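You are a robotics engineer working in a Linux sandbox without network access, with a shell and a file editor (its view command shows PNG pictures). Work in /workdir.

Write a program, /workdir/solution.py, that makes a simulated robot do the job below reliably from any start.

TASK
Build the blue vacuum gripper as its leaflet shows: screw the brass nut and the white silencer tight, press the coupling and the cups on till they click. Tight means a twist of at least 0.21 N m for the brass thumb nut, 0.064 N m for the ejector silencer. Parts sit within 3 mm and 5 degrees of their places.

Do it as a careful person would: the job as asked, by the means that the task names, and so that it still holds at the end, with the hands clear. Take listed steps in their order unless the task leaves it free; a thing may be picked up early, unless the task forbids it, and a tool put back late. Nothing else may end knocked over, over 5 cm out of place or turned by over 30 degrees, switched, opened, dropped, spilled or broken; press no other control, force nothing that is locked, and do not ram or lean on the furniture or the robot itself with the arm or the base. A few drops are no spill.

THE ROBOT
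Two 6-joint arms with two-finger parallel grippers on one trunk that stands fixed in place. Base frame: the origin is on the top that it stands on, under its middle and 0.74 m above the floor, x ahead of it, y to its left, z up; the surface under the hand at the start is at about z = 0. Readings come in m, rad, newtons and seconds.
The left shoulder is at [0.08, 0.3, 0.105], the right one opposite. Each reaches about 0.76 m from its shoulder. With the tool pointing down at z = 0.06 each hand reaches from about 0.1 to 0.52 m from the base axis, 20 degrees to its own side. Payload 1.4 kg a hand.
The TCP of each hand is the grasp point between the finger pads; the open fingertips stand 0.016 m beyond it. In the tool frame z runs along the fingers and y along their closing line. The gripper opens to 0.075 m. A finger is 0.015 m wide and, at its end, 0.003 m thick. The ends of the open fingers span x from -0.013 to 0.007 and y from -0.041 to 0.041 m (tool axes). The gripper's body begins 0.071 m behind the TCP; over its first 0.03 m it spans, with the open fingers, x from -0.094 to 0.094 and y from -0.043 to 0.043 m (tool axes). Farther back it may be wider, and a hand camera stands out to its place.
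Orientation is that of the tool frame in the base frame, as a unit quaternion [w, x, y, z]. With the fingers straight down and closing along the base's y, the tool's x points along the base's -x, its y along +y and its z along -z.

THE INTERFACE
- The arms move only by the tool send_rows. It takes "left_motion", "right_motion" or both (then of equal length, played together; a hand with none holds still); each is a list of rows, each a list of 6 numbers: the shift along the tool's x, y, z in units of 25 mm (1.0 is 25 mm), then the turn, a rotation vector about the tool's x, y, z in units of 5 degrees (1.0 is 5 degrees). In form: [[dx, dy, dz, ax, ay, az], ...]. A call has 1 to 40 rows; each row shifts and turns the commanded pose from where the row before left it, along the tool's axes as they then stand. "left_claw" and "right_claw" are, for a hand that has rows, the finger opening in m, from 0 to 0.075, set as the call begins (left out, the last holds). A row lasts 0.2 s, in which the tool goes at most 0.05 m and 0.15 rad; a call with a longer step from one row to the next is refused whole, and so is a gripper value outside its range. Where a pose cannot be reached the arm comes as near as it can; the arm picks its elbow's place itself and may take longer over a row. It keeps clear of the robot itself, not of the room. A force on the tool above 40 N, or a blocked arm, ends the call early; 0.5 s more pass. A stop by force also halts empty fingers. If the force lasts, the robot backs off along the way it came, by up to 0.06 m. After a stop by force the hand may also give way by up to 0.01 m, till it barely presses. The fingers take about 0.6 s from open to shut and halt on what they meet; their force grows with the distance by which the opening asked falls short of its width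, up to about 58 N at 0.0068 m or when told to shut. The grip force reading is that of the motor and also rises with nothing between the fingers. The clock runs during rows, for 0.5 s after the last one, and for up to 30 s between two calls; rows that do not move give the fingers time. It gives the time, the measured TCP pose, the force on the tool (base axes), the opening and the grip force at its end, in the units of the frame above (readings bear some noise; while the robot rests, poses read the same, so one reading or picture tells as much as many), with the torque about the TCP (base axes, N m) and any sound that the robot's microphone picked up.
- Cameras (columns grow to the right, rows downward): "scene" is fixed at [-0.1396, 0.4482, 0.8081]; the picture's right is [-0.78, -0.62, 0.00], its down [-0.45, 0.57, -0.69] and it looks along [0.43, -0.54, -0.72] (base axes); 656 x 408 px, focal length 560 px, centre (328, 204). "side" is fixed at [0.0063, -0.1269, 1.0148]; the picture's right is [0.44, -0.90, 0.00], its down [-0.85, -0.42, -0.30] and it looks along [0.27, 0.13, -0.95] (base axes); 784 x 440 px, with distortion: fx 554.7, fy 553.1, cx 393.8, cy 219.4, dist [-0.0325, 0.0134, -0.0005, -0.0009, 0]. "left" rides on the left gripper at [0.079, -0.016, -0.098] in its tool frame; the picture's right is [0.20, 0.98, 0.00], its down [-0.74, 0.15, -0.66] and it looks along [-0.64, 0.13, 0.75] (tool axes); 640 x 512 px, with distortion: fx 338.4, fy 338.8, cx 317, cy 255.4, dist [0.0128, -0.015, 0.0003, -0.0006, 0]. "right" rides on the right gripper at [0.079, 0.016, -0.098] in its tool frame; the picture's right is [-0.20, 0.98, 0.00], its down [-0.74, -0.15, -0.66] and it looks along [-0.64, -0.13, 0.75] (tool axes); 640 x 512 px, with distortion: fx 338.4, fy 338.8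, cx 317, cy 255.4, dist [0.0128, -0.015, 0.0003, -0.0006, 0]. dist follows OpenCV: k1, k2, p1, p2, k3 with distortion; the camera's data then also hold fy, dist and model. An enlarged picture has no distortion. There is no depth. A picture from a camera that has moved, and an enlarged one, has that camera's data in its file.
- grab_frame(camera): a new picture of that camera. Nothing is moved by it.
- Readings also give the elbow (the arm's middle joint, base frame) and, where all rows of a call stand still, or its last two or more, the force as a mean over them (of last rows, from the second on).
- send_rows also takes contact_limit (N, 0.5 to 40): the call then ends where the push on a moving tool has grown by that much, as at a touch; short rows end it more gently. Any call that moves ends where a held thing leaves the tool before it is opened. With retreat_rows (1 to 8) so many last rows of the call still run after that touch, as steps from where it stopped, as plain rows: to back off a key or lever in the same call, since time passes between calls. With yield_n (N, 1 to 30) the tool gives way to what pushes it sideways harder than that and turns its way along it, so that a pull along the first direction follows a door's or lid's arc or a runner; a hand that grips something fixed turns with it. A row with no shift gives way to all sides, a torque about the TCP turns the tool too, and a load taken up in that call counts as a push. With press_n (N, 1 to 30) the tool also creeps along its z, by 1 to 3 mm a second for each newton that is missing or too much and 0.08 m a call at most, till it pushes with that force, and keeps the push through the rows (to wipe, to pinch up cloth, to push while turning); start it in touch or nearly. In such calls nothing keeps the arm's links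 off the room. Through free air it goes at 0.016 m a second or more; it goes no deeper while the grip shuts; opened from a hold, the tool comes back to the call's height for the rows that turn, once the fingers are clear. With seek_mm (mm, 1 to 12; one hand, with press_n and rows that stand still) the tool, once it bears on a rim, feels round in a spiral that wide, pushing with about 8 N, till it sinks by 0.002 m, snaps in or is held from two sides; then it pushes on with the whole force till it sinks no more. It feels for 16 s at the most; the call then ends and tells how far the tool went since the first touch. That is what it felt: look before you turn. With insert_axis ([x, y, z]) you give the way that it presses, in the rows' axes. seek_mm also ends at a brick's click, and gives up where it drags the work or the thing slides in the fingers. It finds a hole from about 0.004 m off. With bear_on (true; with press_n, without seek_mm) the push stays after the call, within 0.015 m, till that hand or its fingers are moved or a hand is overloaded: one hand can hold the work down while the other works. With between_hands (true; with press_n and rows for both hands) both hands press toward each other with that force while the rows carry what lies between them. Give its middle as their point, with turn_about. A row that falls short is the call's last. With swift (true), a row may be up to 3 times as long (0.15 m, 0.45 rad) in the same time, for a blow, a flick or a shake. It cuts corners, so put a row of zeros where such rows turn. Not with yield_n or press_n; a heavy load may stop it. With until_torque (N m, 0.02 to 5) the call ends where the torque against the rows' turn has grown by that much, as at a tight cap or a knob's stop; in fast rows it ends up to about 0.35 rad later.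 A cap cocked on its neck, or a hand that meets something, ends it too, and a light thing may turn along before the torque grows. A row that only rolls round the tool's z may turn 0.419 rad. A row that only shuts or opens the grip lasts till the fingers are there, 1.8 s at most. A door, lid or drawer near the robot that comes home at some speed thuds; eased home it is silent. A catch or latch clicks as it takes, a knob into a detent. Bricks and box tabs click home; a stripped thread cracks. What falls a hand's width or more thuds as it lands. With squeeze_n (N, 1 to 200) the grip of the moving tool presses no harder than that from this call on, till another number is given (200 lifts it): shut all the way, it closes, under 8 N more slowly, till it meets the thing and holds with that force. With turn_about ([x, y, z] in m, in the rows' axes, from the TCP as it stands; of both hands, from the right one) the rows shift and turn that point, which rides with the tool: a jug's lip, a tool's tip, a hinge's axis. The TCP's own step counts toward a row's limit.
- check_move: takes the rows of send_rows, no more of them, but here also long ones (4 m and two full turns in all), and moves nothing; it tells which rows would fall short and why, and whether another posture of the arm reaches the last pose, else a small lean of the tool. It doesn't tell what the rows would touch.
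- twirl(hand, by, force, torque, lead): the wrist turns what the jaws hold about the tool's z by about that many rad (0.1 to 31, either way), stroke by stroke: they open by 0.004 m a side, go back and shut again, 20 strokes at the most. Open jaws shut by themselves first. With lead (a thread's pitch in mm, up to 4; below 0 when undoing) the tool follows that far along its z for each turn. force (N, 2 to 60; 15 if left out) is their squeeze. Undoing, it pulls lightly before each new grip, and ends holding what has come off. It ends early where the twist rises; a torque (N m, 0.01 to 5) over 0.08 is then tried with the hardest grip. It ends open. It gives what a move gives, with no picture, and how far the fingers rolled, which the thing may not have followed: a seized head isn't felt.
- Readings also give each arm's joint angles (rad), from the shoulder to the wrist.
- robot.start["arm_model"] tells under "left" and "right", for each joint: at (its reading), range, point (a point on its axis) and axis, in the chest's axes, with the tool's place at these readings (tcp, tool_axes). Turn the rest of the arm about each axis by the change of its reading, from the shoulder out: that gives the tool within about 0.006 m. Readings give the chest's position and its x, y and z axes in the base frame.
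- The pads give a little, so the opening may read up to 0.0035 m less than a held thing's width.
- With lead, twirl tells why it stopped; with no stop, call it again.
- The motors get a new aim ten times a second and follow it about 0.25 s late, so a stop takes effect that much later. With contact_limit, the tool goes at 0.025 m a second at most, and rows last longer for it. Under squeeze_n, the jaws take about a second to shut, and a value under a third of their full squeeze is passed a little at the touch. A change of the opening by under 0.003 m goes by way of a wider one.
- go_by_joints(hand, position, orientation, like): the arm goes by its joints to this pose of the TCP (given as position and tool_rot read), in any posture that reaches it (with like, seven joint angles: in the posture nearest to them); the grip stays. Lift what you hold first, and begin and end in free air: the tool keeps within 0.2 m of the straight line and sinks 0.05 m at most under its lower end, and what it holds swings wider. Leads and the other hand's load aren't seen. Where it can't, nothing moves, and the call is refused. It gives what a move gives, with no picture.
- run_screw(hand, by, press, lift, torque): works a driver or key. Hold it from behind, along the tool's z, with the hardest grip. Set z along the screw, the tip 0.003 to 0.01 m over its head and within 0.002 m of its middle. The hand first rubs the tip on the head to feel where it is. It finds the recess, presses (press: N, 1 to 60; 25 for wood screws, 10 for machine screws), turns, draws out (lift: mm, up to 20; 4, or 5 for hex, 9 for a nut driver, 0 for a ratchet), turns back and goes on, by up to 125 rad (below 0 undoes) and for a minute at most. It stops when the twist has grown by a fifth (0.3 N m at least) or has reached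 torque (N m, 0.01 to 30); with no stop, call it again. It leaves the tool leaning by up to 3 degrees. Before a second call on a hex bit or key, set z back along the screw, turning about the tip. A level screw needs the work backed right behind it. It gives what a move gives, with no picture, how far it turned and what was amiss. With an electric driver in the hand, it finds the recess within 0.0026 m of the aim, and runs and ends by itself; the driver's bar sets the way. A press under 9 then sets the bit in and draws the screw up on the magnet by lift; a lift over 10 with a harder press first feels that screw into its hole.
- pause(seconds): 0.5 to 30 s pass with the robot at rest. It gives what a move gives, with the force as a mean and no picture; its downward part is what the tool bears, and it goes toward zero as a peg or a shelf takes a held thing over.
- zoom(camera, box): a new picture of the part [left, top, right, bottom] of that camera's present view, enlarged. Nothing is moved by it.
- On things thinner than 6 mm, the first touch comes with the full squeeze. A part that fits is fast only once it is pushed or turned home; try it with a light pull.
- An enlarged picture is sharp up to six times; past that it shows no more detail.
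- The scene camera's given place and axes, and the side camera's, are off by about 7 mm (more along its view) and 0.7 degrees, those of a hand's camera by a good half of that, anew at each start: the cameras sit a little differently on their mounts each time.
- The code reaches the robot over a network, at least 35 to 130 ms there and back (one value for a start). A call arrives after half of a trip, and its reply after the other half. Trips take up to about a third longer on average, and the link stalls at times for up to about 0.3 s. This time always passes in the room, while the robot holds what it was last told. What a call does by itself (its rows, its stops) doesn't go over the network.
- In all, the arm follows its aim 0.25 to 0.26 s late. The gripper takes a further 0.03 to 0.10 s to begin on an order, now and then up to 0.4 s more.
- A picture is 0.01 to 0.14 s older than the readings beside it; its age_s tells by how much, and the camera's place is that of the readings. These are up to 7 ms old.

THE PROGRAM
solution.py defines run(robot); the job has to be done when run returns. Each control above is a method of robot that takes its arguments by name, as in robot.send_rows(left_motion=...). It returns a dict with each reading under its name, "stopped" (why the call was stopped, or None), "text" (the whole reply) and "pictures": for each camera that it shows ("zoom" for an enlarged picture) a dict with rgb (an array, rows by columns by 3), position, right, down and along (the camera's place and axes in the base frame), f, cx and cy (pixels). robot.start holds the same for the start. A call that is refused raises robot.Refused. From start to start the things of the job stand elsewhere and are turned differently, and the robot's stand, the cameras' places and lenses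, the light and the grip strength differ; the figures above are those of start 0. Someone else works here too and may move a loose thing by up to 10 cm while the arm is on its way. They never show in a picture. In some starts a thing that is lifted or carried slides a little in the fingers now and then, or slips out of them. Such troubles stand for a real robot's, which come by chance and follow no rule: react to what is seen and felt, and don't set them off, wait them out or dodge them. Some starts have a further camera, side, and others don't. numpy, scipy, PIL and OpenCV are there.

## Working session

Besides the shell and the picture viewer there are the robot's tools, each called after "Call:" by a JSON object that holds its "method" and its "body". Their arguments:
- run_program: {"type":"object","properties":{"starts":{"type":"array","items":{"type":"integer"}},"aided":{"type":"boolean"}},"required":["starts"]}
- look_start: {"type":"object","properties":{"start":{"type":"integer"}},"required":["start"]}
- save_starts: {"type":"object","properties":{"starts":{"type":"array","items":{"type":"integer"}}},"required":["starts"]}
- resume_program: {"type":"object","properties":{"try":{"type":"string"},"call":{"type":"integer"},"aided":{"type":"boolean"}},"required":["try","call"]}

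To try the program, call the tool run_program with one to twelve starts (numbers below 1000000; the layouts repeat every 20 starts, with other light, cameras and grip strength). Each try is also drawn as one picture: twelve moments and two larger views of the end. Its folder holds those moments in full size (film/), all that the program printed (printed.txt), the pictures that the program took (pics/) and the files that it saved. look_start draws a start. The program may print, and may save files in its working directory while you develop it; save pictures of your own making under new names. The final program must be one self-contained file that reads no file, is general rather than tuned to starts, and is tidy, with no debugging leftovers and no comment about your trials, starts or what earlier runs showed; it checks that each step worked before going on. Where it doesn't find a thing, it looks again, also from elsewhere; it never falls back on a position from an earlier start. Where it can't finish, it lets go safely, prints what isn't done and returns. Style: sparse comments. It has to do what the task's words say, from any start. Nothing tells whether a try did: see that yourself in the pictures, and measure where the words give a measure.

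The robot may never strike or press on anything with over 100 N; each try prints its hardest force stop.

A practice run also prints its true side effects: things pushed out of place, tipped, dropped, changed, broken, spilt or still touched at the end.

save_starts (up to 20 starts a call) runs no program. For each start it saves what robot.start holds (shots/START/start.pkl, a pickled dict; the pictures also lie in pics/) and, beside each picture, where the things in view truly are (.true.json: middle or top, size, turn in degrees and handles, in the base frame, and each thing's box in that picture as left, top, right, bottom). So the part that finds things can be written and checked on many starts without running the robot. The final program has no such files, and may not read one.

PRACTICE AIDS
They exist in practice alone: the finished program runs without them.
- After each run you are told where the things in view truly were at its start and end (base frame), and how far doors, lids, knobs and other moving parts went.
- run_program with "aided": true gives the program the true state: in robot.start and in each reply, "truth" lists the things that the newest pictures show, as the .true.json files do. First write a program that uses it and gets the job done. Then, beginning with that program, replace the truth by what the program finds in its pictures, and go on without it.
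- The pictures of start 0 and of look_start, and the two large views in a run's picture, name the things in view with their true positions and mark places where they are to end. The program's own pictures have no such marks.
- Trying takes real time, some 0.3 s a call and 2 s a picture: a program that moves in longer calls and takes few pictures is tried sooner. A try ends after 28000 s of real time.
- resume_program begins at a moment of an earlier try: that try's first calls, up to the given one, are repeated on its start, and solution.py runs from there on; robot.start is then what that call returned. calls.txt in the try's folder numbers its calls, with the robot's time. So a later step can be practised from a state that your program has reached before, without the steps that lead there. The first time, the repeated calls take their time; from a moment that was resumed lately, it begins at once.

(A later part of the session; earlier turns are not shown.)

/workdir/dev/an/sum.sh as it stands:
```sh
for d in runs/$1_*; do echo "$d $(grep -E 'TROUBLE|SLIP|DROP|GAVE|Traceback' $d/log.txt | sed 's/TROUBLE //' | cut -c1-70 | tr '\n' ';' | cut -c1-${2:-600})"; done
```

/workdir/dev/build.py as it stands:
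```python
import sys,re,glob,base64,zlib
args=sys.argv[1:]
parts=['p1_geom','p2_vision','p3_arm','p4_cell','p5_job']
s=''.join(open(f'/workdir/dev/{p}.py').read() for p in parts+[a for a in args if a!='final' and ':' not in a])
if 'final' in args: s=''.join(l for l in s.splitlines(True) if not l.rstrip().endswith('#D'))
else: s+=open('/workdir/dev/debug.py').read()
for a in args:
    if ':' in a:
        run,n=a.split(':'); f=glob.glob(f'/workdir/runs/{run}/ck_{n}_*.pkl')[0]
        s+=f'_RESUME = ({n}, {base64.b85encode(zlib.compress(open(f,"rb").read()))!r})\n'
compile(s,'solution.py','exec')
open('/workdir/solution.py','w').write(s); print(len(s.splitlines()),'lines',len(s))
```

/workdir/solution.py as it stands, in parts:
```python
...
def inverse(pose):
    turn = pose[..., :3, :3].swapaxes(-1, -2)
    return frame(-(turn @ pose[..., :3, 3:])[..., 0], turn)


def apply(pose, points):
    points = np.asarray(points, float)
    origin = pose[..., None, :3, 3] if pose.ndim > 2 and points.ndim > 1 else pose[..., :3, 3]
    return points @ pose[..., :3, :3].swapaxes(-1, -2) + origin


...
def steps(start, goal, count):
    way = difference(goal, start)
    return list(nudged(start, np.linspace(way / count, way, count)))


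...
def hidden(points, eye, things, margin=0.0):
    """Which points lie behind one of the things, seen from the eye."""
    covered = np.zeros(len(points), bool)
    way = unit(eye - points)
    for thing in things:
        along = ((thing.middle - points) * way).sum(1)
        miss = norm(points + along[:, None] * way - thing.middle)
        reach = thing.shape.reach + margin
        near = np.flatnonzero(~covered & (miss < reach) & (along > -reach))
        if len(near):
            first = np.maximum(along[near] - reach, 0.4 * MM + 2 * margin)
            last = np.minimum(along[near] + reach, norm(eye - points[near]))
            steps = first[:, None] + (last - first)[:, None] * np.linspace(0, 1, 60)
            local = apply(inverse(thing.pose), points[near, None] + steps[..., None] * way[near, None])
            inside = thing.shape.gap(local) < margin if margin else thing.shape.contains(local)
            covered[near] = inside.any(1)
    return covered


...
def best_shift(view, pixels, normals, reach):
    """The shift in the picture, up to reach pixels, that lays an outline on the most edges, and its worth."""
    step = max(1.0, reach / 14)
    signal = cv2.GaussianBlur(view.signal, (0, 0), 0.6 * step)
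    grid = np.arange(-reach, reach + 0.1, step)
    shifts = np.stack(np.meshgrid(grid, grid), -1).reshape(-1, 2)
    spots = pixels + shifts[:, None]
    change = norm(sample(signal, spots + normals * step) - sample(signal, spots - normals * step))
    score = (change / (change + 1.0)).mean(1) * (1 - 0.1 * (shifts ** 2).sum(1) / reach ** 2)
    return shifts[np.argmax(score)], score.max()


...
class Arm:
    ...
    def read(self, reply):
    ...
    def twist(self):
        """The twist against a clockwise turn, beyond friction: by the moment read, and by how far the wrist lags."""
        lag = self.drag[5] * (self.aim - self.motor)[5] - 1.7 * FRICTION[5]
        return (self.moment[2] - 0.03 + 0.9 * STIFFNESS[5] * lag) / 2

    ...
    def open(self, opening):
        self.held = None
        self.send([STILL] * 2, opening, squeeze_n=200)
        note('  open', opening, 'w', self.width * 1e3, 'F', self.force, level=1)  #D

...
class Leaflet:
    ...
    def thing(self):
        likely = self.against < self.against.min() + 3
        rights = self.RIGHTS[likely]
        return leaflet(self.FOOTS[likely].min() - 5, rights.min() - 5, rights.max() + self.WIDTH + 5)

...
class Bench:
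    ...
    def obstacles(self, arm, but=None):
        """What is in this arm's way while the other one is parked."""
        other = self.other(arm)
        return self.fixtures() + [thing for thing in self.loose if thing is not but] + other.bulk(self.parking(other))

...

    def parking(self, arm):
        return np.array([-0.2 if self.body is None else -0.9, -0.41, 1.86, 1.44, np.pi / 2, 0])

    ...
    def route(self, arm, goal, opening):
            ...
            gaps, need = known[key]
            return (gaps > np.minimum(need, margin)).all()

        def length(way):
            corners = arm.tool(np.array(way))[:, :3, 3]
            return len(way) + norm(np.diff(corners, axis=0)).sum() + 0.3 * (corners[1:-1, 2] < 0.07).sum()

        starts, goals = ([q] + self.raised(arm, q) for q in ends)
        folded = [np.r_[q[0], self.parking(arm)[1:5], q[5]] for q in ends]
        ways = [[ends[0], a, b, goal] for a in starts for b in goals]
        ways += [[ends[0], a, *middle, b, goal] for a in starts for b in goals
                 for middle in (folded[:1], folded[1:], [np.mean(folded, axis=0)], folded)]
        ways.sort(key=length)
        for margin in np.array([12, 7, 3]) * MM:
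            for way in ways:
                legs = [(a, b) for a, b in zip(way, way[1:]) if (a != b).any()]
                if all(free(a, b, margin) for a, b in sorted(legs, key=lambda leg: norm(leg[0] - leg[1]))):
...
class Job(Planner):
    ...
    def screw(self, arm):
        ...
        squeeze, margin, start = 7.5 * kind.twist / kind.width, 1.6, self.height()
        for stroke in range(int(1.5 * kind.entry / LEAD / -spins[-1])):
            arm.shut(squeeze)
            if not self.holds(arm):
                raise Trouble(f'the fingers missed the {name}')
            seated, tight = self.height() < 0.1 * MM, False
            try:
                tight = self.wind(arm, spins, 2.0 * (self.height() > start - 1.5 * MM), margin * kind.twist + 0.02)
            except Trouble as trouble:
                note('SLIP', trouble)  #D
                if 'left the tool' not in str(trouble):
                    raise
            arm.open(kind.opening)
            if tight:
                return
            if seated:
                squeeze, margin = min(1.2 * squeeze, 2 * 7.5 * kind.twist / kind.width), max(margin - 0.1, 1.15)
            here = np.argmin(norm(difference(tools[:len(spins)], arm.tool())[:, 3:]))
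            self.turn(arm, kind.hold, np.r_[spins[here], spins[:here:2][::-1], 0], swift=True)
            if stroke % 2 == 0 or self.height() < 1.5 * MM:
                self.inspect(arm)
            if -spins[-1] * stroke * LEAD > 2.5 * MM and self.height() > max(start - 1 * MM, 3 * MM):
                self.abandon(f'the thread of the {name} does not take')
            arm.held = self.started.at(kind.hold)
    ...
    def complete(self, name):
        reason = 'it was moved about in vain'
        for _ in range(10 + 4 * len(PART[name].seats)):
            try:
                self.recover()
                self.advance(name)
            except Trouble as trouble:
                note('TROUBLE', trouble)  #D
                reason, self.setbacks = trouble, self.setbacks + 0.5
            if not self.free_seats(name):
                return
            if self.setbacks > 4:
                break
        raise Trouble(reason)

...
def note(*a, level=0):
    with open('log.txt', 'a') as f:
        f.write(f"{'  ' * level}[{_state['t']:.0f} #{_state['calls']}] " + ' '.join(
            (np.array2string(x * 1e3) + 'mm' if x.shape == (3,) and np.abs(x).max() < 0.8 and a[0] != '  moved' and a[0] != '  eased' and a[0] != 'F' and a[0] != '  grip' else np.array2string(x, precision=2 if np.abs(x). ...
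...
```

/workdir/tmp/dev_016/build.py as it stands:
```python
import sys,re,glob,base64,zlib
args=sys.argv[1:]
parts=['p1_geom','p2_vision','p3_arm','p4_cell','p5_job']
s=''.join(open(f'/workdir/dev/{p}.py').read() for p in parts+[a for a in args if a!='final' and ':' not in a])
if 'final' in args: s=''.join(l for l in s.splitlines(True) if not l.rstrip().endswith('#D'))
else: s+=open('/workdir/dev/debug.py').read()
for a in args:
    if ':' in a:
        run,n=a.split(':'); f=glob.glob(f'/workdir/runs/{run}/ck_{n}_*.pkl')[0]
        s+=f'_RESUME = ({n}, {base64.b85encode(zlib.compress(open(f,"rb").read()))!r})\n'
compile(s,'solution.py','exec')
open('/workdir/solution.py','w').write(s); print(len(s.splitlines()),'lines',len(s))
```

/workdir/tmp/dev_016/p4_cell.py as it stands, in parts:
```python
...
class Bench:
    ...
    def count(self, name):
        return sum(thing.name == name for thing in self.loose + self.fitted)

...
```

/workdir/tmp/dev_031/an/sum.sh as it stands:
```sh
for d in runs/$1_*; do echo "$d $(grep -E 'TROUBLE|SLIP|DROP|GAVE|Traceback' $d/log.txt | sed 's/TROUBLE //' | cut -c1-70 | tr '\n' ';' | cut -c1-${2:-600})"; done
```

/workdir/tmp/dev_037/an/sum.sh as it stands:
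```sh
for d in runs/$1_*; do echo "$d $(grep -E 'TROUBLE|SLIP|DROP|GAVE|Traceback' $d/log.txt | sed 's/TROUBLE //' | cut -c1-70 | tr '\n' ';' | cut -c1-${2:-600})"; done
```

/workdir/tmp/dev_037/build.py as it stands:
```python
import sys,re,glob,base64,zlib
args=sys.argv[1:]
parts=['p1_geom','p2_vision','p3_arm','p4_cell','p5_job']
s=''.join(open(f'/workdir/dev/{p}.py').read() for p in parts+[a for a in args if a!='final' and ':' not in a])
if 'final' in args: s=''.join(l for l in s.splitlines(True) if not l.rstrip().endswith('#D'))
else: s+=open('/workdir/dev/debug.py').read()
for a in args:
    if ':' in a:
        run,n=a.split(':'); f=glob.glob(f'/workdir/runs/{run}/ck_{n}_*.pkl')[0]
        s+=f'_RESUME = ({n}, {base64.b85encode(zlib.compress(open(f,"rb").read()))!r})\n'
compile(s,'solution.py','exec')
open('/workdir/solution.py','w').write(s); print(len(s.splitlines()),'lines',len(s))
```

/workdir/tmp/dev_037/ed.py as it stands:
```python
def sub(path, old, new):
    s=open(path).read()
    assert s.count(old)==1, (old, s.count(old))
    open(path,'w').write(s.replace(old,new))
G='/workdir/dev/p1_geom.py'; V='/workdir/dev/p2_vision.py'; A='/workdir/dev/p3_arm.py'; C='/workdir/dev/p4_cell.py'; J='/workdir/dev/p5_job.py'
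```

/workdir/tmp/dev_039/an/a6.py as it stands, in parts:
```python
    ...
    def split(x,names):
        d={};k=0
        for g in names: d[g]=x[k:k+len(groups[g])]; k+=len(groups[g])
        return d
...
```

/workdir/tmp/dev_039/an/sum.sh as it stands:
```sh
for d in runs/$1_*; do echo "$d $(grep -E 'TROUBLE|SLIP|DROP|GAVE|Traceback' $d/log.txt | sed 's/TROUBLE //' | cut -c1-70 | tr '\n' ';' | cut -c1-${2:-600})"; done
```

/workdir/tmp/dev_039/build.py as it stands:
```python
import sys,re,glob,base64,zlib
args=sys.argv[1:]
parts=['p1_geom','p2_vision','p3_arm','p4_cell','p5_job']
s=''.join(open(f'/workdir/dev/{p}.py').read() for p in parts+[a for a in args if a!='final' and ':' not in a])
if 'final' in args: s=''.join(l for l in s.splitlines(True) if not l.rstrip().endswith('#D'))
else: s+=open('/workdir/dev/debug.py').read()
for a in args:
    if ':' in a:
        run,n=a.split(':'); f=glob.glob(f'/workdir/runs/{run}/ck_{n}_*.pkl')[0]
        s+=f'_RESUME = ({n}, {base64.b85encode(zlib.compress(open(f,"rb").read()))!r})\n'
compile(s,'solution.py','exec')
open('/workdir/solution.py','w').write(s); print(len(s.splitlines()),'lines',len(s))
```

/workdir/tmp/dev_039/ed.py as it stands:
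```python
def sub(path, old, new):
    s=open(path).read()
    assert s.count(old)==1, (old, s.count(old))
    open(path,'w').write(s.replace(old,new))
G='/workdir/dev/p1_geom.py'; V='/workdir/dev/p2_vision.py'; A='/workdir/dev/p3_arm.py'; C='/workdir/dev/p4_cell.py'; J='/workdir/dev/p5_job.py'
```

Call:
{"method": "run_program", "body": {"starts": [184,185,186,187,188,189,190,191,192,193,194,223]}}

```text
start 184: the program ran to its end; ended at 696 s after 408 calls; force stops 0; side effects: none; picture: runs/041_start184/film.png
truly, at the start (base frame, m): cup stem middle [0.463, 0.123, 0.024], turned 160.0 degrees; cup stem middle [0.27, 0.088, 0.024], turned 68.0 degrees; cup stem middle [0.18, -0.216, 0.024], turned -136.0 degrees; cup stem middle [0.48, -0.063, 0.024], turned -135.0 degrees; clamp plate middle [0.332, -0.426, 0.005], turned -45.0 degrees; brass thumb nut middle [0.16, -0.133, 0.008], turned 108.0 degrees; ejector silencer middle [0.312, -0.022, 0.015], turned 55.0 degrees; hose coupling middle [0.441, -0.038, 0.012], turned 92.0 degrees; suction cup middle [0.222, -0.154, 0.012], turned -169.0 degrees; suction cup middle [0.437, -0.305, 0.012], turned -57.0 degrees; suction cup middle [0.454, -0.21, 0.012], turned -137.0 degrees; suction cup middle [0.186, -0.025, 0.012], turned -95.0 degrees; valve plate middle [0.36, 0.308, 0.005], turned -90.0 degrees; inlet filter middle [0.465, 0.23, 0.02], turned -90.0 degrees; pump diaphragm middle [0.468, 0.305, 0.007], turned -90.0 degrees; blue pump head middle [0.36, 0.22, 0.013], turned -90.0 degrees
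truly, at the end (base frame, m): cup stem middle [0.323, -0.2, 0.055], turned 114.0 degrees; cup stem middle [0.323, -0.11, 0.055], turned 8.0 degrees; cup stem middle [0.357, -0.11, 0.055], turned -106.0 degrees; cup stem middle [0.357, -0.2, 0.055], turned 180.0 degrees; clamp plate middle [0.34, -0.155, 0.053], turned 90.0 degrees; brass thumb nut middle [0.34, -0.155, 0.065], turned 119.0 degrees; ejector silencer middle [0.34, -0.241, 0.062], turned 91.0 degrees; hose coupling middle [0.34, -0.069, 0.059], turned -164.0 degrees; suction cup middle [0.323, -0.2, 0.083], turned 176.0 degrees; suction cup middle [0.323, -0.11, 0.083], turned -87.0 degrees; suction cup middle [0.357, -0.2, 0.083], turned 163.0 degrees; suction cup middle [0.357, -0.11, 0.083], turned 176.0 degrees; green lens middle [0.17, -0.555, 0.028], turned -90.0 degrees; black thumb nut middle [0.235, 0.308, 0.008], turned -90.0 degrees; red bulb middle [0.08, -0.555, 0.014], turned -90.0 degrees; amber bulb middle [0.0, -0.555, 0.014], turned -90.0 degrees
The gripper is built.

start 185: the program ran to its end; ended at 839 s after 463 calls; force stops 0; side effects: none; picture: runs/041_start185/film.png
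truly, at the start (base frame, m): cup stem middle [0.297, 0.108, 0.024], turned -174.0 degrees; cup stem middle [0.308, -0.211, 0.024], turned 110.0 degrees; cup stem middle [0.19, -0.048, 0.024], turned -176.0 degrees; cup stem middle [0.387, 0.223, 0.024], turned -35.0 degrees; clamp plate middle [0.461, -0.349, 0.005], turned -94.0 degrees; brass thumb nut middle [0.223, -0.263, 0.008], turned 86.0 degrees; ejector silencer middle [0.153, -0.069, 0.015], turned 112.0 degrees; hose coupling middle [0.314, -0.263, 0.012], turned -174.0 degrees; suction cup middle [0.234, -0.003, 0.012], turned 101.0 degrees; suction cup middle [0.466, -0.019, 0.012], turned 9.0 degrees; suction cup middle [0.372, -0.208, 0.012], turned 5.0 degrees; suction cup middle [0.129, -0.167, 0.012], turned 71.0 degrees; blue pump head middle [0.36, 0.32, 0.013], turned -90.0 degrees; inlet filter middle [0.465, 0.33, 0.02], turned -90.0 degrees; valve plate middle [0.36, 0.408, 0.005], turned -90.0 degrees; pump diaphragm middle [0.468, 0.405, 0.007], turned -90.0 degrees
truly, at the end (base frame, m): cup stem middle [0.323, -0.01, 0.055], turned 157.0 degrees; cup stem middle [0.357, -0.1, 0.055], turned 170.0 degrees; cup stem middle [0.323, -0.1, 0.055], turned -161.0 degrees; cup stem middle [0.357, -0.01, 0.055], turned -4.0 degrees; clamp plate middle [0.339, -0.054, 0.053], turned 90.0 degrees; brass thumb nut middle [0.34, -0.055, 0.065], turned 173.0 degrees; ejector silencer middle [0.34, -0.141, 0.062], turned 148.0 degrees; hose coupling middle [0.34, 0.031, 0.059], turned -24.0 degrees; suction cup middle [0.323, -0.1, 0.083], turned 176.0 degrees; suction cup middle [0.323, -0.01, 0.083], turned 159.0 degrees; suction cup middle [0.357, -0.1, 0.083], turned -25.0 degrees; suction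 cup middle [0.357, -0.01, 0.083], turned 72.0 degrees; green lens middle [0.17, -0.455, 0.028], turned -90.0 degrees; black thumb nut middle [0.235, 0.408, 0.008], turned -90.0 degrees; red bulb middle [0.08, -0.455, 0.014], turned -90.0 degrees; black thumb nut middle [0.235, 0.465, 0.008], turned -90.0 degrees
The gripper is built.

start 186: the program ran to its end; ended at 685 s after 408 calls; force stops 0; side effects: none; picture: runs/041_start186/film.png
truly, at the start (base frame, m): cup stem middle [0.18, -0.017, 0.024], turned -132.0 degrees; cup stem middle [0.209, 0.11, 0.024], turned 84.0 degrees; cup stem middle [0.292, 0.16, 0.024], turned -66.0 degrees; cup stem middle [0.182, -0.09, 0.024], turned -40.0 degrees; clamp plate middle [0.236, -0.344, 0.005], turned 150.0 degrees; brass thumb nut middle [0.078, -0.167, 0.008], turned 103.0 degrees; ejector silencer middle [0.201, -0.205, 0.015], turned 33.0 degrees; hose coupling middle [0.41, -0.096, 0.012], turned 16.0 degrees; suction cup middle [0.407, 0.05, 0.012], turned -54.0 degrees; suction cup middle [0.192, -0.142, 0.012], turned 161.0 degrees; suction cup middle [0.123, -0.044, 0.012], turned -127.0 degrees; suction cup middle [0.386, -0.336, 0.012], turned -172.0 degrees; inlet filter middle [0.415, 0.28, 0.02], turned -90.0 degrees; pump diaphragm middle [0.418, 0.355, 0.007], turned -90.0 degrees; blue pump head middle [0.31, 0.27, 0.013], turned -90.0 degrees; valve plate middle [0.31, 0.358, 0.005], turned -90.0 degrees
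truly, at the end (base frame, m): cup stem middle [0.272, -0.15, 0.055], turned -162.0 degrees; cup stem middle [0.307, -0.06, 0.055], turned 174.0 degrees; cup stem middle [0.306, -0.15, 0.055], turned -95.0 degrees; cup stem middle [0.273, -0.06, 0.055], turned -56.0 degrees; clamp plate middle [0.29, -0.104, 0.053], turned -90.0 degrees; brass thumb nut middle [0.29, -0.105, 0.065], turned 123.0 degrees; ejector silencer middle [0.289, -0.191, 0.062], turned 40.0 degrees; hose coupling middle [0.29, -0.019, 0.059], turned -14.0 degrees; suction cup middle [0.306, -0.15, 0.083], turned 22.0 degrees; suction cup middle [0.272, -0.15, 0.083], turned 115.0 degrees; suction cup middle [0.273, -0.06, 0.083], turned -157.0 degrees; suction cup middle [0.307, -0.06, 0.083], turned -96.0 degrees; black thumb nut middle [0.185, 0.415, 0.008], turned -90.0 degrees; green lens middle [0.12, -0.505, 0.028], turned -90.0 degrees; link pipe middle [0.185, 0.525, 0.013], turned -90.0 degrees; pump drive middle [0.29, 0.525, 0.05], turned -90.0 degrees
The gripper is built.

start 187: the program ran to its end; ended at 667 s after 408 calls; force stops 0; side effects: none; picture: runs/041_start187/film.png
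truly, at the start (base frame, m): cup stem middle [0.379, -0.074, 0.024], turned 148.0 degrees; cup stem middle [0.203, -0.317, 0.024], turned 23.0 degrees; cup stem middle [0.193, -0.059, 0.024], turned 158.0 degrees; cup stem middle [0.158, -0.213, 0.024], turned 168.0 degrees; clamp plate middle [0.365, -0.329, 0.005], turned -30.0 degrees; brass thumb nut middle [0.246, 0.018, 0.008], turned 108.0 degrees; ejector silencer middle [0.273, -0.349, 0.015], turned 31.0 degrees; hose coupling middle [0.197, -0.182, 0.012], turned -33.0 degrees; suction cup middle [0.205, -0.122, 0.012], turned 88.0 degrees; suction cup middle [0.113, -0.1, 0.012], turned 44.0 degrees; suction cup middle [0.045, -0.116, 0.012], turned 134.0 degrees; suction cup middle [0.303, -0.467, 0.012], turned 100.0 degrees; pump diaphragm middle [0.418, 0.305, 0.007], turned -90.0 degrees; inlet filter middle [0.415, 0.23, 0.02], turned -90.0 degrees; valve plate middle [0.31, 0.308, 0.005], turned -90.0 degrees; blue pump head middle [0.31, 0.22, 0.013], turned -90.0 degrees
truly, at the end (base frame, m): cup stem middle [0.273, -0.11, 0.055], turned 102.0 degrees; cup stem middle [0.307, -0.11, 0.055], turned 112.0 degrees; cup stem middle [0.273, -0.2, 0.055], turned 128.0 degrees; cup stem middle [0.307, -0.2, 0.055], turned -177.0 degrees; clamp plate middle [0.29, -0.155, 0.053], turned 90.0 degrees; brass thumb nut middle [0.29, -0.155, 0.065], turned 104.0 degrees; ejector silencer middle [0.29, -0.241, 0.062], turned 131.0 degrees; hose coupling middle [0.29, -0.069, 0.059], turned -48.0 degrees; suction cup middle [0.273, -0.2, 0.083], turned -33.0 degrees; suction cup middle [0.307, -0.2, 0.083], turned -32.0 degrees; suction cup middle [0.273, -0.11, 0.083], turned 134.0 degrees; suction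 cup middle [0.307, -0.11, 0.083], turned 116.0 degrees; green lens middle [0.12, -0.555, 0.028], turned -90.0 degrees; red bulb middle [0.03, -0.555, 0.014], turned -90.0 degrees; valve plate middle [0.31, 0.308, 0.005], turned -90.0 degrees; top cover middle [0.16, -0.655, 0.008], turned -90.0 degrees
The gripper is built.

start 188: the program ran to its end; ended at 717 s after 410 calls; force stops 0; side effects: none; picture: runs/041_start188/film.png
truly, at the start (base frame, m): cup stem middle [0.473, 0.132, 0.024], turned 150.0 degrees; cup stem middle [0.085, -0.151, 0.024], turned -138.0 degrees; cup stem middle [0.311, 0.121, 0.024], turned 137.0 degrees; cup stem middle [0.429, -0.265, 0.024], turned -61.0 degrees; clamp plate middle [0.282, -0.41, 0.005], turned -109.0 degrees; brass thumb nut middle [0.137, -0.2, 0.008], turned 74.0 degrees; ejector silencer middle [0.22, -0.313, 0.015], turned -12.0 degrees; hose coupling middle [0.159, -0.38, 0.012], turned 158.0 degrees; suction cup middle [0.226, 0.119, 0.012], turned 40.0 degrees; suction cup middle [0.335, -0.29, 0.012], turned -143.0 degrees; suction cup middle [0.162, -0.08, 0.012], turned 106.0 degrees; suction cup middle [0.192, -0.024, 0.012], turned 7.0 degrees; pump diaphragm middle [0.418, 0.305, 0.007], turned -90.0 degrees; inlet filter middle [0.415, 0.23, 0.02], turned -90.0 degrees; valve plate middle [0.31, 0.308, 0.005], turned -90.0 degrees; blue pump head middle [0.31, 0.22, 0.013], turned -90.0 degrees
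truly, at the end (base frame, m): cup stem middle [0.307, -0.2, 0.055], turned 90.0 degrees; cup stem middle [0.307, -0.11, 0.055], turned -140.0 degrees; cup stem middle [0.273, -0.2, 0.055], turned -148.0 degrees; cup stem middle [0.273, -0.11, 0.055], turned -123.0 degrees; clamp plate middle [0.289, -0.154, 0.053], turned 90.0 degrees; brass thumb nut middle [0.29, -0.155, 0.065], turned 126.0 degrees; ejector silencer middle [0.29, -0.241, 0.062], turned 121.0 degrees; hose coupling middle [0.29, -0.069, 0.059], turned 173.0 degrees; suction cup middle [0.273, -0.11, 0.083], turned 25.0 degrees; suction cup middle [0.307, -0.2, 0.083], turned -98.0 degrees; suction cup middle [0.307, -0.11, 0.083], turned 91.0 degrees; suction cup middle [0.273, -0.2, 0.083], turned -55.0 degrees; black thumb nut middle [0.185, 0.365, 0.008], turned -90.0 degrees; green lens middle [0.12, -0.555, 0.028], turned -90.0 degrees; black thumb nut middle [0.185, 0.308, 0.008], turned -90.0 degrees; red bulb middle [0.03, -0.555, 0.014], turned -90.0 degrees
The gripper is built.

start 189: the program ran to its end; ended at 820 s after 450 calls; force stops 0; side effects: none; picture: runs/041_start189/film.png
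truly, at the start (base frame, m): cup stem middle [0.207, 0.027, 0.024], turned 155.0 degrees; cup stem middle [0.439, 0.061, 0.024], turned 12.0 degrees; cup stem middle [0.439, 0.251, 0.024], turned -22.0 degrees; cup stem middle [0.361, -0.189, 0.024], turned -59.0 degrees; clamp plate middle [0.358, -0.368, 0.005], turned 74.0 degrees; brass thumb nut middle [0.388, 0.234, 0.008], turned 158.0 degrees; ejector silencer middle [0.475, 0.146, 0.015], turned 124.0 degrees; hose coupling middle [0.166, -0.127, 0.012], turned -92.0 degrees; suction cup middle [0.479, -0.067, 0.012], turned -149.0 degrees; suction cup middle [0.309, -0.227, 0.012], turned -110.0 degrees; suction cup middle [0.238, -0.169, 0.012], turned -58.0 degrees; suction cup middle [0.45, -0.166, 0.012], turned -140.0 degrees; blue pump head middle [0.36, 0.32, 0.013], turned -90.0 degrees; inlet filter middle [0.465, 0.33, 0.02], turned -90.0 degrees; valve plate middle [0.36, 0.408, 0.005], turned -90.0 degrees; pump diaphragm middle [0.468, 0.405, 0.007], turned -90.0 degrees
truly, at the end (base frame, m): cup stem middle [0.323, -0.1, 0.055], turned 170.0 degrees; cup stem middle [0.323, -0.01, 0.055], turned -5.0 degrees; cup stem middle [0.357, -0.01, 0.055], turned 97.0 degrees; cup stem middle [0.357, -0.1, 0.055], turned -31.0 degrees; clamp plate middle [0.34, -0.054, 0.053], turned 90.0 degrees; brass thumb nut middle [0.34, -0.055, 0.065], turned 144.0 degrees; ejector silencer middle [0.34, -0.141, 0.062], turned -119.0 degrees; hose coupling middle [0.34, 0.031, 0.059], turned 163.0 degrees; suction cup middle [0.323, -0.1, 0.083], turned 107.0 degrees; suction cup middle [0.357, -0.01, 0.083], turned -111.0 degrees; suction cup middle [0.357, -0.1, 0.083], turned -28.0 degrees; suction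 cup middle [0.323, -0.01, 0.083], turned -81.0 degrees; green lens middle [0.17, -0.455, 0.028], turned -90.0 degrees; red bulb middle [0.08, -0.455, 0.014], turned -90.0 degrees; black thumb nut middle [0.235, 0.465, 0.008], turned -90.0 degrees; black thumb nut middle [0.235, 0.408, 0.008], turned -90.0 degrees
The gripper is built.

start 190: the program ran to its end; ended at 748 s after 414 calls; force stops 0; side effects: none; picture: runs/041_start190/film.png
truly, at the start (base frame, m): cup stem middle [0.419, 0.041, 0.024], turned -129.0 degrees; cup stem middle [0.474, -0.2, 0.024], turned 0.0 degrees; cup stem middle [0.205, 0.102, 0.024], turned -75.0 degrees; cup stem middle [0.181, -0.052, 0.024], turned 35.0 degrees; clamp plate middle [0.343, -0.336, 0.005], turned 19.0 degrees; brass thumb nut middle [0.357, -0.222, 0.008], turned -86.0 degrees; ejector silencer middle [0.102, -0.001, 0.015], turned -95.0 degrees; hose coupling middle [0.434, -0.182, 0.012], turned 161.0 degrees; suction cup middle [0.269, 0.187, 0.012], turned -158.0 degrees; suction cup middle [0.454, 0.238, 0.012], turned -139.0 degrees; suction cup middle [0.463, -0.302, 0.012], turned 159.0 degrees; suction cup middle [0.176, -0.176, 0.012], turned 122.0 degrees; blue pump head middle [0.36, 0.32, 0.013], turned -90.0 degrees; inlet filter middle [0.465, 0.33, 0.02], turned -90.0 degrees; valve plate middle [0.36, 0.408, 0.005], turned -90.0 degrees; pump diaphragm middle [0.468, 0.405, 0.007], turned -90.0 degrees
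truly, at the end (base frame, m): cup stem middle [0.323, -0.01, 0.055], turned 67.0 degrees; cup stem middle [0.323, -0.1, 0.055], turned -30.0 degrees; cup stem middle [0.357, -0.01, 0.055], turned 30.0 degrees; cup stem middle [0.357, -0.1, 0.055], turned 6.0 degrees; clamp plate middle [0.34, -0.054, 0.053], turned 90.0 degrees; brass thumb nut middle [0.34, -0.055, 0.065], turned -22.0 degrees; ejector silencer middle [0.34, -0.141, 0.062], turned -37.0 degrees; hose coupling middle [0.34, 0.031, 0.06], turned 71.0 degrees; suction cup middle [0.323, -0.01, 0.083], turned 98.0 degrees; suction cup middle [0.357, -0.01, 0.083], turned -154.0 degrees; suction cup middle [0.357, -0.1, 0.083], turned -141.0 degrees; suction cup middle [0.323, -0.1, 0.083], turned 122.0 degrees; green lens middle [0.17, -0.455, 0.028], turned -90.0 degrees; red bulb middle [0.08, -0.455, 0.014], turned -90.0 degrees; terminal housing middle [0.11, -0.545, 0.026], turned -90.0 degrees; top cover middle [0.21, -0.555, 0.008], turned -90.0 degrees
The gripper is built.

start 191: the program ran to its end; ended at 673 s after 399 calls; force stops 0; side effects: none; picture: runs/041_start191/film.png
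truly, at the start (base frame, m): cup stem middle [0.392, -0.015, 0.024], turned -140.0 degrees; cup stem middle [0.078, -0.053, 0.024], turned -144.0 degrees; cup stem middle [0.165, 0.125, 0.024], turned 84.0 degrees; cup stem middle [0.399, -0.229, 0.024], turned -89.0 degrees; clamp plate middle [0.23, -0.297, 0.005], turned -101.0 degrees; brass thumb nut middle [0.379, -0.163, 0.008], turned -160.0 degrees; ejector silencer middle [0.145, -0.01, 0.015], turned 169.0 degrees; hose coupling middle [0.174, -0.109, 0.012], turned -137.0 degrees; suction cup middle [0.471, 0.184, 0.012], turned 4.0 degrees; suction cup middle [0.209, 0.041, 0.012], turned 64.0 degrees; suction cup middle [0.34, -0.289, 0.012], turned 101.0 degrees; suction cup middle [0.406, -0.28, 0.012], turned -26.0 degrees; inlet filter middle [0.415, 0.28, 0.02], turned -90.0 degrees; pump diaphragm middle [0.418, 0.355, 0.007], turned -90.0 degrees; blue pump head middle [0.31, 0.27, 0.013], turned -90.0 degrees; valve plate middle [0.31, 0.358, 0.005], turned -90.0 degrees
truly, at the end (base frame, m): cup stem middle [0.307, -0.06, 0.055], turned 130.0 degrees; cup stem middle [0.307, -0.15, 0.055], turned -174.0 degrees; cup stem middle [0.273, -0.06, 0.055], turned -7.0 degrees; cup stem middle [0.273, -0.15, 0.055], turned -135.0 degrees; clamp plate middle [0.289, -0.105, 0.053], turned -90.0 degrees; brass thumb nut middle [0.29, -0.105, 0.065], turned -128.0 degrees; ejector silencer middle [0.29, -0.191, 0.062], turned -162.0 degrees; hose coupling middle [0.29, -0.019, 0.059], turned -137.0 degrees; suction cup middle [0.307, -0.06, 0.083], turned 4.0 degrees; suction cup middle [0.273, -0.15, 0.083], turned 33.0 degrees; suction cup middle [0.307, -0.15, 0.083], turned 116.0 degrees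; suction cup middle [0.273, -0.06, 0.083], turned -71.0 degrees; green lens middle [0.12, -0.505, 0.028], turned -90.0 degrees; black thumb nut middle [0.185, 0.415, 0.008], turned -90.0 degrees; link pipe middle [0.185, 0.525, 0.013], turned -90.0 degrees; black thumb nut middle [0.185, 0.358, 0.008], turned -90.0 degrees
The gripper is built.

start 192: the program ran to its end; ended at 761 s after 437 calls; force stops 0; side effects: none; picture: runs/041_start192/film.png
truly, at the start (base frame, m): cup stem middle [0.373, -0.016, 0.024], turned 98.0 degrees; cup stem middle [0.412, 0.17, 0.024], turned -172.0 degrees; cup stem middle [0.305, -0.19, 0.024], turned -108.0 degrees; cup stem middle [0.179, 0.192, 0.024], turned -154.0 degrees; clamp plate middle [0.294, -0.286, 0.005], turned -95.0 degrees; brass thumb nut middle [0.129, -0.143, 0.008], turned -22.0 degrees; ejector silencer middle [0.11, -0.23, 0.015], turned 153.0 degrees; hose coupling middle [0.165, 0.009, 0.012], turned 138.0 degrees; suction cup middle [0.224, 0.121, 0.012], turned -16.0 degrees; suction cup middle [0.158, -0.083, 0.012], turned -129.0 degrees; suction cup middle [0.359, -0.273, 0.012], turned 75.0 degrees; suction cup middle [0.374, -0.124, 0.012], turned 179.0 degrees; inlet filter middle [0.415, 0.33, 0.02], turned -90.0 degrees; blue pump head middle [0.31, 0.32, 0.013], turned -90.0 degrees; pump diaphragm middle [0.418, 0.405, 0.007], turned -90.0 degrees; valve plate middle [0.31, 0.408, 0.005], turned -90.0 degrees
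truly, at the end (base frame, m): cup stem middle [0.273, -0.1, 0.055], turned 23.0 degrees; cup stem middle [0.273, -0.01, 0.055], turned -67.0 degrees; cup stem middle [0.307, -0.1, 0.055], turned -78.0 degrees; cup stem middle [0.307, -0.01, 0.055], turned -109.0 degrees; clamp plate middle [0.289, -0.055, 0.053], turned -90.0 degrees; brass thumb nut middle [0.29, -0.055, 0.065], turned 17.0 degrees; ejector silencer middle [0.289, -0.141, 0.062], turned -50.0 degrees; hose coupling middle [0.291, 0.031, 0.059], turned -177.0 degrees; suction cup middle [0.273, -0.01, 0.083], turned 61.0 degrees; suction cup middle [0.307, -0.1, 0.083], turned -162.0 degrees; suction cup middle [0.307, -0.01, 0.083], turned 46.0 degrees; suction cup middle [0.273, -0.1, 0.083], turned -168.0 degrees; green lens middle [0.12, -0.455, 0.028], turned -90.0 degrees; black thumb nut middle [0.185, 0.465, 0.008], turned -90.0 degrees; black thumb nut middle [0.185, 0.408, 0.008], turned -90.0 degrees; top cover middle [0.16, -0.555, 0.008], turned -90.0 degrees
The gripper is built.

start 193: the program ran to its end; ended at 774 s after 441 calls; force stops 0; side effects: none; picture: runs/041_start193/film.png
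truly, at the start (base frame, m): cup stem middle [0.276, 0.207, 0.024], turned 20.0 degrees; cup stem middle [0.123, -0.102, 0.024], turned -111.0 degrees; cup stem middle [0.431, 0.064, 0.024], turned -174.0 degrees; cup stem middle [0.197, 0.09, 0.024], turned 114.0 degrees; clamp plate middle [0.349, -0.27, 0.005], turned -155.0 degrees; brass thumb nut middle [0.182, -0.277, 0.008], turned 61.0 degrees; ejector silencer middle [0.203, -0.029, 0.015], turned -46.0 degrees; hose coupling middle [0.105, 0.062, 0.012], turned 96.0 degrees; suction cup middle [0.479, 0.193, 0.012], turned 100.0 degrees; suction cup middle [0.226, -0.141, 0.012], turned 5.0 degrees; suction cup middle [0.169, -0.116, 0.012], turned -53.0 degrees; suction cup middle [0.254, 0.09, 0.012], turned -19.0 degrees; blue pump head middle [0.36, 0.32, 0.013], turned -90.0 degrees; inlet filter middle [0.465, 0.33, 0.02], turned -90.0 degrees; valve plate middle [0.36, 0.408, 0.005], turned -90.0 degrees; pump diaphragm middle [0.468, 0.405, 0.007], turned -90.0 degrees
truly, at the end (base frame, m): cup stem middle [0.357, -0.01, 0.055], turned 80.0 degrees; cup stem middle [0.357, -0.1, 0.055], turned -158.0 degrees; cup stem middle [0.323, -0.01, 0.055], turned -41.0 degrees; cup stem middle [0.323, -0.1, 0.055], turned 72.0 degrees; clamp plate middle [0.339, -0.055, 0.053], turned -90.0 degrees; brass thumb nut middle [0.34, -0.055, 0.065], turned 165.0 degrees; ejector silencer middle [0.34, -0.141, 0.062], turned 8.0 degrees; hose coupling middle [0.34, 0.031, 0.059], turned 170.0 degrees; suction cup middle [0.357, -0.01, 0.083], turned 115.0 degrees; suction cup middle [0.323, -0.1, 0.083], turned -9.0 degrees; suction cup middle [0.323, -0.01, 0.083], turned 22.0 degrees; suction cup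 middle [0.357, -0.1, 0.083], turned -80.0 degrees; green lens middle [0.17, -0.455, 0.028], turned -90.0 degrees; red bulb middle [0.08, -0.455, 0.014], turned -90.0 degrees; black thumb nut middle [0.235, 0.465, 0.008], turned -90.0 degrees; terminal housing middle [0.11, -0.545, 0.026], turned -90.0 degrees
The gripper is built.

start 194: the program ran to its end; ended at 771 s after 421 calls; force stops 0; side effects: none; picture: runs/041_start194/film.png
truly, at the start (base frame, m): cup stem middle [0.477, 0.18, 0.024], turned -107.0 degrees; cup stem middle [0.123, -0.045, 0.024], turned -122.0 degrees; cup stem middle [0.483, 0.077, 0.024], turned -23.0 degrees; cup stem middle [0.501, 0.224, 0.024], turned 75.0 degrees; clamp plate middle [0.439, -0.288, 0.005], turned -103.0 degrees; brass thumb nut middle [0.275, -0.343, 0.008], turned -143.0 degrees; ejector silencer middle [0.447, -0.103, 0.015], turned -123.0 degrees; hose coupling middle [0.262, -0.077, 0.012], turned -92.0 degrees; suction cup middle [0.296, 0.077, 0.012], turned -95.0 degrees; suction cup middle [0.179, -0.061, 0.012], turned -22.0 degrees; suction cup middle [0.199, -0.148, 0.012], turned 103.0 degrees; suction cup middle [0.23, 0.003, 0.012], turned 51.0 degrees; blue pump head middle [0.36, 0.32, 0.013], turned -90.0 degrees; inlet filter middle [0.465, 0.33, 0.02], turned -90.0 degrees; valve plate middle [0.36, 0.408, 0.005], turned -90.0 degrees; pump diaphragm middle [0.468, 0.405, 0.007], turned -90.0 degrees
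truly, at the end (base frame, m): cup stem middle [0.357, -0.01, 0.055], turned 42.0 degrees; cup stem middle [0.322, -0.1, 0.055], turned -152.0 degrees; cup stem middle [0.323, -0.01, 0.055], turned -9.0 degrees; cup stem middle [0.356, -0.1, 0.055], turned 59.0 degrees; clamp plate middle [0.339, -0.054, 0.053], turned -90.0 degrees; brass thumb nut middle [0.34, -0.055, 0.065], turned -40.0 degrees; ejector silencer middle [0.339, -0.141, 0.062], turned -109.0 degrees; hose coupling middle [0.34, 0.031, 0.059], turned 44.0 degrees; suction cup middle [0.356, -0.1, 0.083], turned 114.0 degrees; suction cup middle [0.323, -0.01, 0.083], turned 54.0 degrees; suction cup middle [0.357, -0.01, 0.083], turned 72.0 degrees; suction cup middle [0.322, -0.1, 0.083], turned 20.0 degrees; green lens middle [0.17, -0.455, 0.028], turned -90.0 degrees; black thumb nut middle [0.235, 0.408, 0.008], turned -90.0 degrees; red bulb middle [0.08, -0.455, 0.014], turned -90.0 degrees; black thumb nut middle [0.235, 0.465, 0.008], turned -90.0 degrees
The gripper is built.

start 223: the program ran to its end; ended at 837 s after 461 calls; force stops 0; side effects: none; picture: runs/041_start223/film.png
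truly, at the start (base frame, m): cup stem middle [0.13, -0.19, 0.024], turned -62.0 degrees; cup stem middle [0.032, -0.147, 0.008], turned 58.0 degrees; cup stem middle [0.432, 0.094, 0.024], turned -82.0 degrees; cup stem middle [0.103, 0.02, 0.024], turned 150.0 degrees; clamp plate middle [0.209, -0.394, 0.005], turned -8.0 degrees; brass thumb nut middle [0.244, 0.125, 0.008], turned 97.0 degrees; ejector silencer middle [0.386, 0.038, 0.015], turned 167.0 degrees; hose coupling middle [0.136, -0.104, 0.012], turned -157.0 degrees; suction cup middle [0.345, 0.149, 0.012], turned -79.0 degrees; suction cup middle [0.17, 0.066, 0.012], turned 150.0 degrees; suction cup middle [0.199, -0.315, 0.012], turned -143.0 degrees; suction cup middle [0.274, -0.321, 0.012], turned 39.0 degrees; pump diaphragm middle [0.368, 0.305, 0.007], turned -90.0 degrees; inlet filter middle [0.365, 0.23, 0.02], turned -90.0 degrees; vacuum gripper leaflet middle [0.491, -0.216, 0.133], turned -89.0 degrees; valve plate middle [0.26, 0.308, 0.005], turned -90.0 degrees
truly, at the end (base frame, m): cup stem middle [0.257, -0.11, 0.055], turned -31.0 degrees; cup stem middle [0.223, -0.2, 0.055], turned 86.0 degrees; cup stem middle [0.223, -0.11, 0.055], turned 37.0 degrees; cup stem middle [0.256, -0.2, 0.055], turned 92.0 degrees; clamp plate middle [0.239, -0.156, 0.053], turned 90.0 degrees; brass thumb nut middle [0.24, -0.155, 0.065], turned 8.0 degrees; ejector silencer middle [0.24, -0.241, 0.062], turned 131.0 degrees; hose coupling middle [0.24, -0.069, 0.059], turned -171.0 degrees; suction cup middle [0.223, -0.11, 0.083], turned -168.0 degrees; suction cup middle [0.223, -0.2, 0.083], turned 76.0 degrees; suction cup middle [0.256, -0.2, 0.083], turned -69.0 degrees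; suction cup middle [0.257, -0.11, 0.083], turned 86.0 degrees; link pipe middle [0.135, 0.475, 0.013], turned -90.0 degrees; pump drive middle [0.24, 0.475, 0.05], turned -90.0 degrees; black thumb nut middle [0.135, 0.365, 0.008], turned -90.0 degrees; green lens middle [0.07, -0.555, 0.028], turned -90.0 degrees
The gripper is built.
```

```bash
cd /workdir && cp solution.py tmp/sol_041.py && rm -rf tmp/dev_041 && cp -r dev tmp/dev_041; sh dev/an/sum.sh 041 | cut -c1-200; python - <<'P'
import glob,re
for d in sorted(glob.glob('runs/041_*')):
    L=open(d+'/log.txt').read()
    last={}
    for m in re.finditer(r'wind \d+ h \S+ twist (\S+) of (\S+) M \[([^\]]*)\]',L): last[m[2]]=(m[1],m[3].split()[-1])
    T=open(d+'/texts.txt').read()
    ins=[float(x) for x in re.findall(r'INSPECT (?:coupling|cup) .*height (\S+)',L)]
    print(d[-3:],last,'snaps',len(re.findall('snap',T)),'crack',T.count('crack'),'thud',T.count('thud'),ins)
P
grep -E "press|peck|stir|INSPECT" runs/041_start190/log.txt | grep -A8 -m1 "peck coupling" | cut -c1-140
```

```text
runs/041_start184 
runs/041_start185 [242 #150] the right arm was stopped: stopped in row 3 (right hand): t;
runs/041_start186 
runs/041_start187 
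runs/041_start188 
runs/041_start189 
runs/041_start190 
runs/041_start191 
runs/041_start192 
runs/041_start193 [223 #135] the right arm was stopped: stopped in row 2 (right hand): t;
runs/041_start194 
runs/041_start223 
184 {'0.356': ('0.538', '590.'), '0.122': ('0.273', '340.')} snaps 5 crack 0 thud 0 [0.691, 0.29, 0.572, 0.685, 0.543]
185 {'0.356': ('0.573', '590.'), '0.122': ('0.22', '300.')} snaps 5 crack 0 thud 0 [0.601, 0.503, 0.38, -0.496, -0.463]
186 {'0.356': ('0.696', '760.'), '0.122': ('0.193', '250.')} snaps 5 crack 0 thud 0 [1.36, 0.0113, 2.02, 0.182, -0.586]
187 {'0.356': ('0.555', '540.'), '0.122': ('0.242', '250.')} snaps 5 crack 0 thud 0 [0.959, 0.141, 0.275, 2.08, 0.481]
188 {'0.356': ('0.634', '700.'), '0.122': ('0.174', '220.')} snaps 5 crack 0 thud 0 [0.994, 0.161, 1.01, 0.767, -0.363]
189 {'0.356': ('0.602', '670.'), '0.122': ('0.239', '290.')} snaps 5 crack 0 thud 0 [0.829, 0.544, 0.333, 1.03, -0.086]
190 {'0.356': ('0.614', '720.'), '0.122': ('0.264', '350.')} snaps 5 crack 0 thud 0 [1.66, 0.317, 0.579, 0.313, -0.225]
191 {'0.356': ('0.542', '590.'), '0.122': ('0.19', '240.')} snaps 5 crack 0 thud 0 [0.524, -0.146, 0.296, 0.476, -0.324]
192 {'0.356': ('0.0214', '60.'), '0.335': ('0.62', '650.'), '0.122': ('0.21', '250.')} snaps 5 crack 0 thud 0 [0.266, 0.184, 1.33, 0.182, 0.841]
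193 {'0.356': ('0.659', '710.'), '0.122': ('0.128', '160.')} snaps 5 crack 0 thud 0 [0.45, 0.413, 0.0527, 0.528, -0.465]
194 {'0.356': ('0.364', '380.'), '0.122': ('0.229', '290.')} snaps 5 crack 0 thud 0 [0.446, -0.2, 0.607, 2.01, -0.256]
223 {'0.356': ('0.605', '660.'), '0.122': ('0.161', '230.')} snaps 5 crack 0 thud 0 [0.3, 0.209, 0.625, 0.967, 1.32]
[576 #311] peck coupling [0. 0. 0.]mm miss [-0.6 -0.1  6.3]mm F [1.  1.  1.4] 
[578 #312] press 6 [-0.1 -0.8  3.6]mm F [3.5 1.7 9.6] 
[580 #313] press 11 [ 0.1 -1.2 -0.6]mm F [ 0.8  1.9 10.9] snap
[584 #317] INSPECT coupling [0.87 0.88 0.5  0.4 ] 118 height 1.66 was 0
[613 #335] peck cup [0. 0. 0.]mm miss [-1.3 -1.5  7.2]mm F [0.1 0.6 4.9] 
[616 #336] stir cup miss [-1.7 -1.4  7.2]mm F [-0.9 -0.7  3. ] 
[619 #337] peck cup [0. 0. 0.]mm miss [0.2 1.  3.4]mm F [1.7 1.7 1. ] 
[620 #338] press 6 [ 0.8  0.3 -0.6]mm F [-3.5 -1.2  4.6] snap
[624 #342] INSPECT cup [0.77 0.77 0.77 0.53] 86 height 0.317 was 0
```

```bash
cd /workdir && python - <<'P'
exec(open('/workdir/dev/ed.py').read())
s=open(C).read()
s=s.replace('def parking(self, arm):','def parking(self):').replace('self.parking(other)','self.parking()').replace('self.parking(arm)','self.parking()')
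open(C,'w').write(s)
sub(V,'''    grid = np.arange(-reach, reach + 0.1, step)
    shifts = np.stack(np.meshgrid(grid, grid), -1).reshape(-1, 2)
''','''    ticks = np.arange(-reach, reach + 0.1, step)
    shifts = np.stack(np.meshgrid(ticks, ticks), -1).reshape(-1, 2)
''')
sub(V,'''            steps = first[:, None] + (last - first)[:, None] * np.linspace(0, 1, 60)
            local = apply(inverse(thing.pose), points[near, None] + steps[..., None] * way[near, None])
''','''            ticks = first[:, None] + (last - first)[:, None] * np.linspace(0, 1, 60)
            local = apply(inverse(thing.pose), points[near, None] + ticks[..., None] * way[near, None])
''')
sub(J,'''            arm.open(kind.opening)
            if tight:
                return
''','''            twist = arm.twist()
            arm.open(kind.opening)
            if tight:
                print(f'The {name} is tight at {twist:.2f} N m.')
                return
''')
sub(J,'''                note('TROUBLE', trouble)  #D
''','''                note('TROUBLE', trouble)  #D
                print(f'Setback with the {name}: {trouble}.')
''')
sub(J,'''    except Trouble as trouble:
        print(f'Stopped: {trouble}.')''','''    except (Trouble, robot.Refused) as trouble:
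        print(f'Stopped: {trouble}.')''')
P
grep -n "parking(" dev/p*.py | cut -c1-150; python dev/build.py final; awk 'length>120{print FNR": "length}' solution.py; python -c "
import ast;ast.parse(open('/workdir/solution.py').read())"; grep -nE "open\(|import |#D|truth|pickle" solution.py; grep -n "#" solution.py | sed 's/^\([0-9]*\):.*#/\1 #/' | grep -v -- "-----" | cut -c1-110
```

```text
dev/p4_cell.py:58:        return self.fixtures() + [thing for thing in self.loose if thing is not but] + other.bulk(self.parking())
dev/p4_cell.py:62:    def parking(self):
dev/p4_cell.py:94:        folded = [np.r_[q[0], self.parking()[1:5], q[5]] for q in ends]
dev/p4_cell.py:130:        if np.abs(self.parking() - arm.q).max() > 0.1:
dev/p4_cell.py:131:            self.go(arm, self.parking())
2163 lines 109878
2:from dataclasses import dataclass, replace
3:from functools import partial
4:from itertools import product
6:import cv2
7:import numpy as np
8:from scipy.spatial import ConvexHull
9:from scipy.spatial.transform import Rotation
1022:    def open(self, opening):
1805:        arm.open(plan.opening)
1844:        arm.open(max(arm.width, span(arm.held.name, arm.held.pose)) + 10 * MM)
2077:            arm.open(kind.opening)
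2123:                arm.open(PART[arm.held.name].opening)
303 # The body and what stands around it, in the frame of the middle of the body's top.
319 # no arm reaches round the pole
676 # edge on, any two lines would do
692 # how far each motor trails its aim, rad
693 # N m for each rad that a motor is off its aim
694 # how far each link trails its motor, rad
695 # rad for each kg m that a joint bears
697 # What is unknown at each start: joint offsets, the arm's footing, the camera's seat.
701 # the middle of the pads' ends, in the tool frame
702 # the square corner of the shut fingers
719 # The robot keeps its hands, as it reads them, out of these.
754 # which way friction holds each joint back, -1 to 1
758 # a Thing, in the tool frame
760 # -- geometry
837 # fingers and load may skim the mat
856 # -- calibration
901 # -- moving
1052 # the score of a part that has been fitted in an enlarged picture
1082 # parts on the body, in its frame
1083 # a part that is on its mate, but not yet known to be home
1085 # the plate may lie anyhow
1087 # places on the mat, and how much each still needs a look
1107 # -- moving about
1183 # -- finding the body
1258 # -- finding the parts
1409 # where its foot ends up on the body
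1410 # the height on it where the pads close, and its width there
1412 # how far over its seat it first meets its mate
1413 # lower than this, it has found its way in
1414 # how far the hand may lean at the seat
1415 # how far it may lean when let go on the mat
1417 # how closely its edges can be fitted
1418 # how far it may lean toward a pad
1419 # in an upright hand
1437 # mm, with a look between
1498 # where the part is let go on the mat, if it can't go straight to a seat
1499 # and how it then lies
1500 # how far it is dragged, if it can't be lifted
1509 # plans whose grip the arm could not get to
1738 # -- taking a part
1804 # the part is still on the mat: put back what was taken instead
1840 # -- setting a part down
1875 # -- fitting a part
1905 # on the lip: stir it in
1928 # it may have clicked before this grip
2035 # -- screwing
2092 # -- the whole
```

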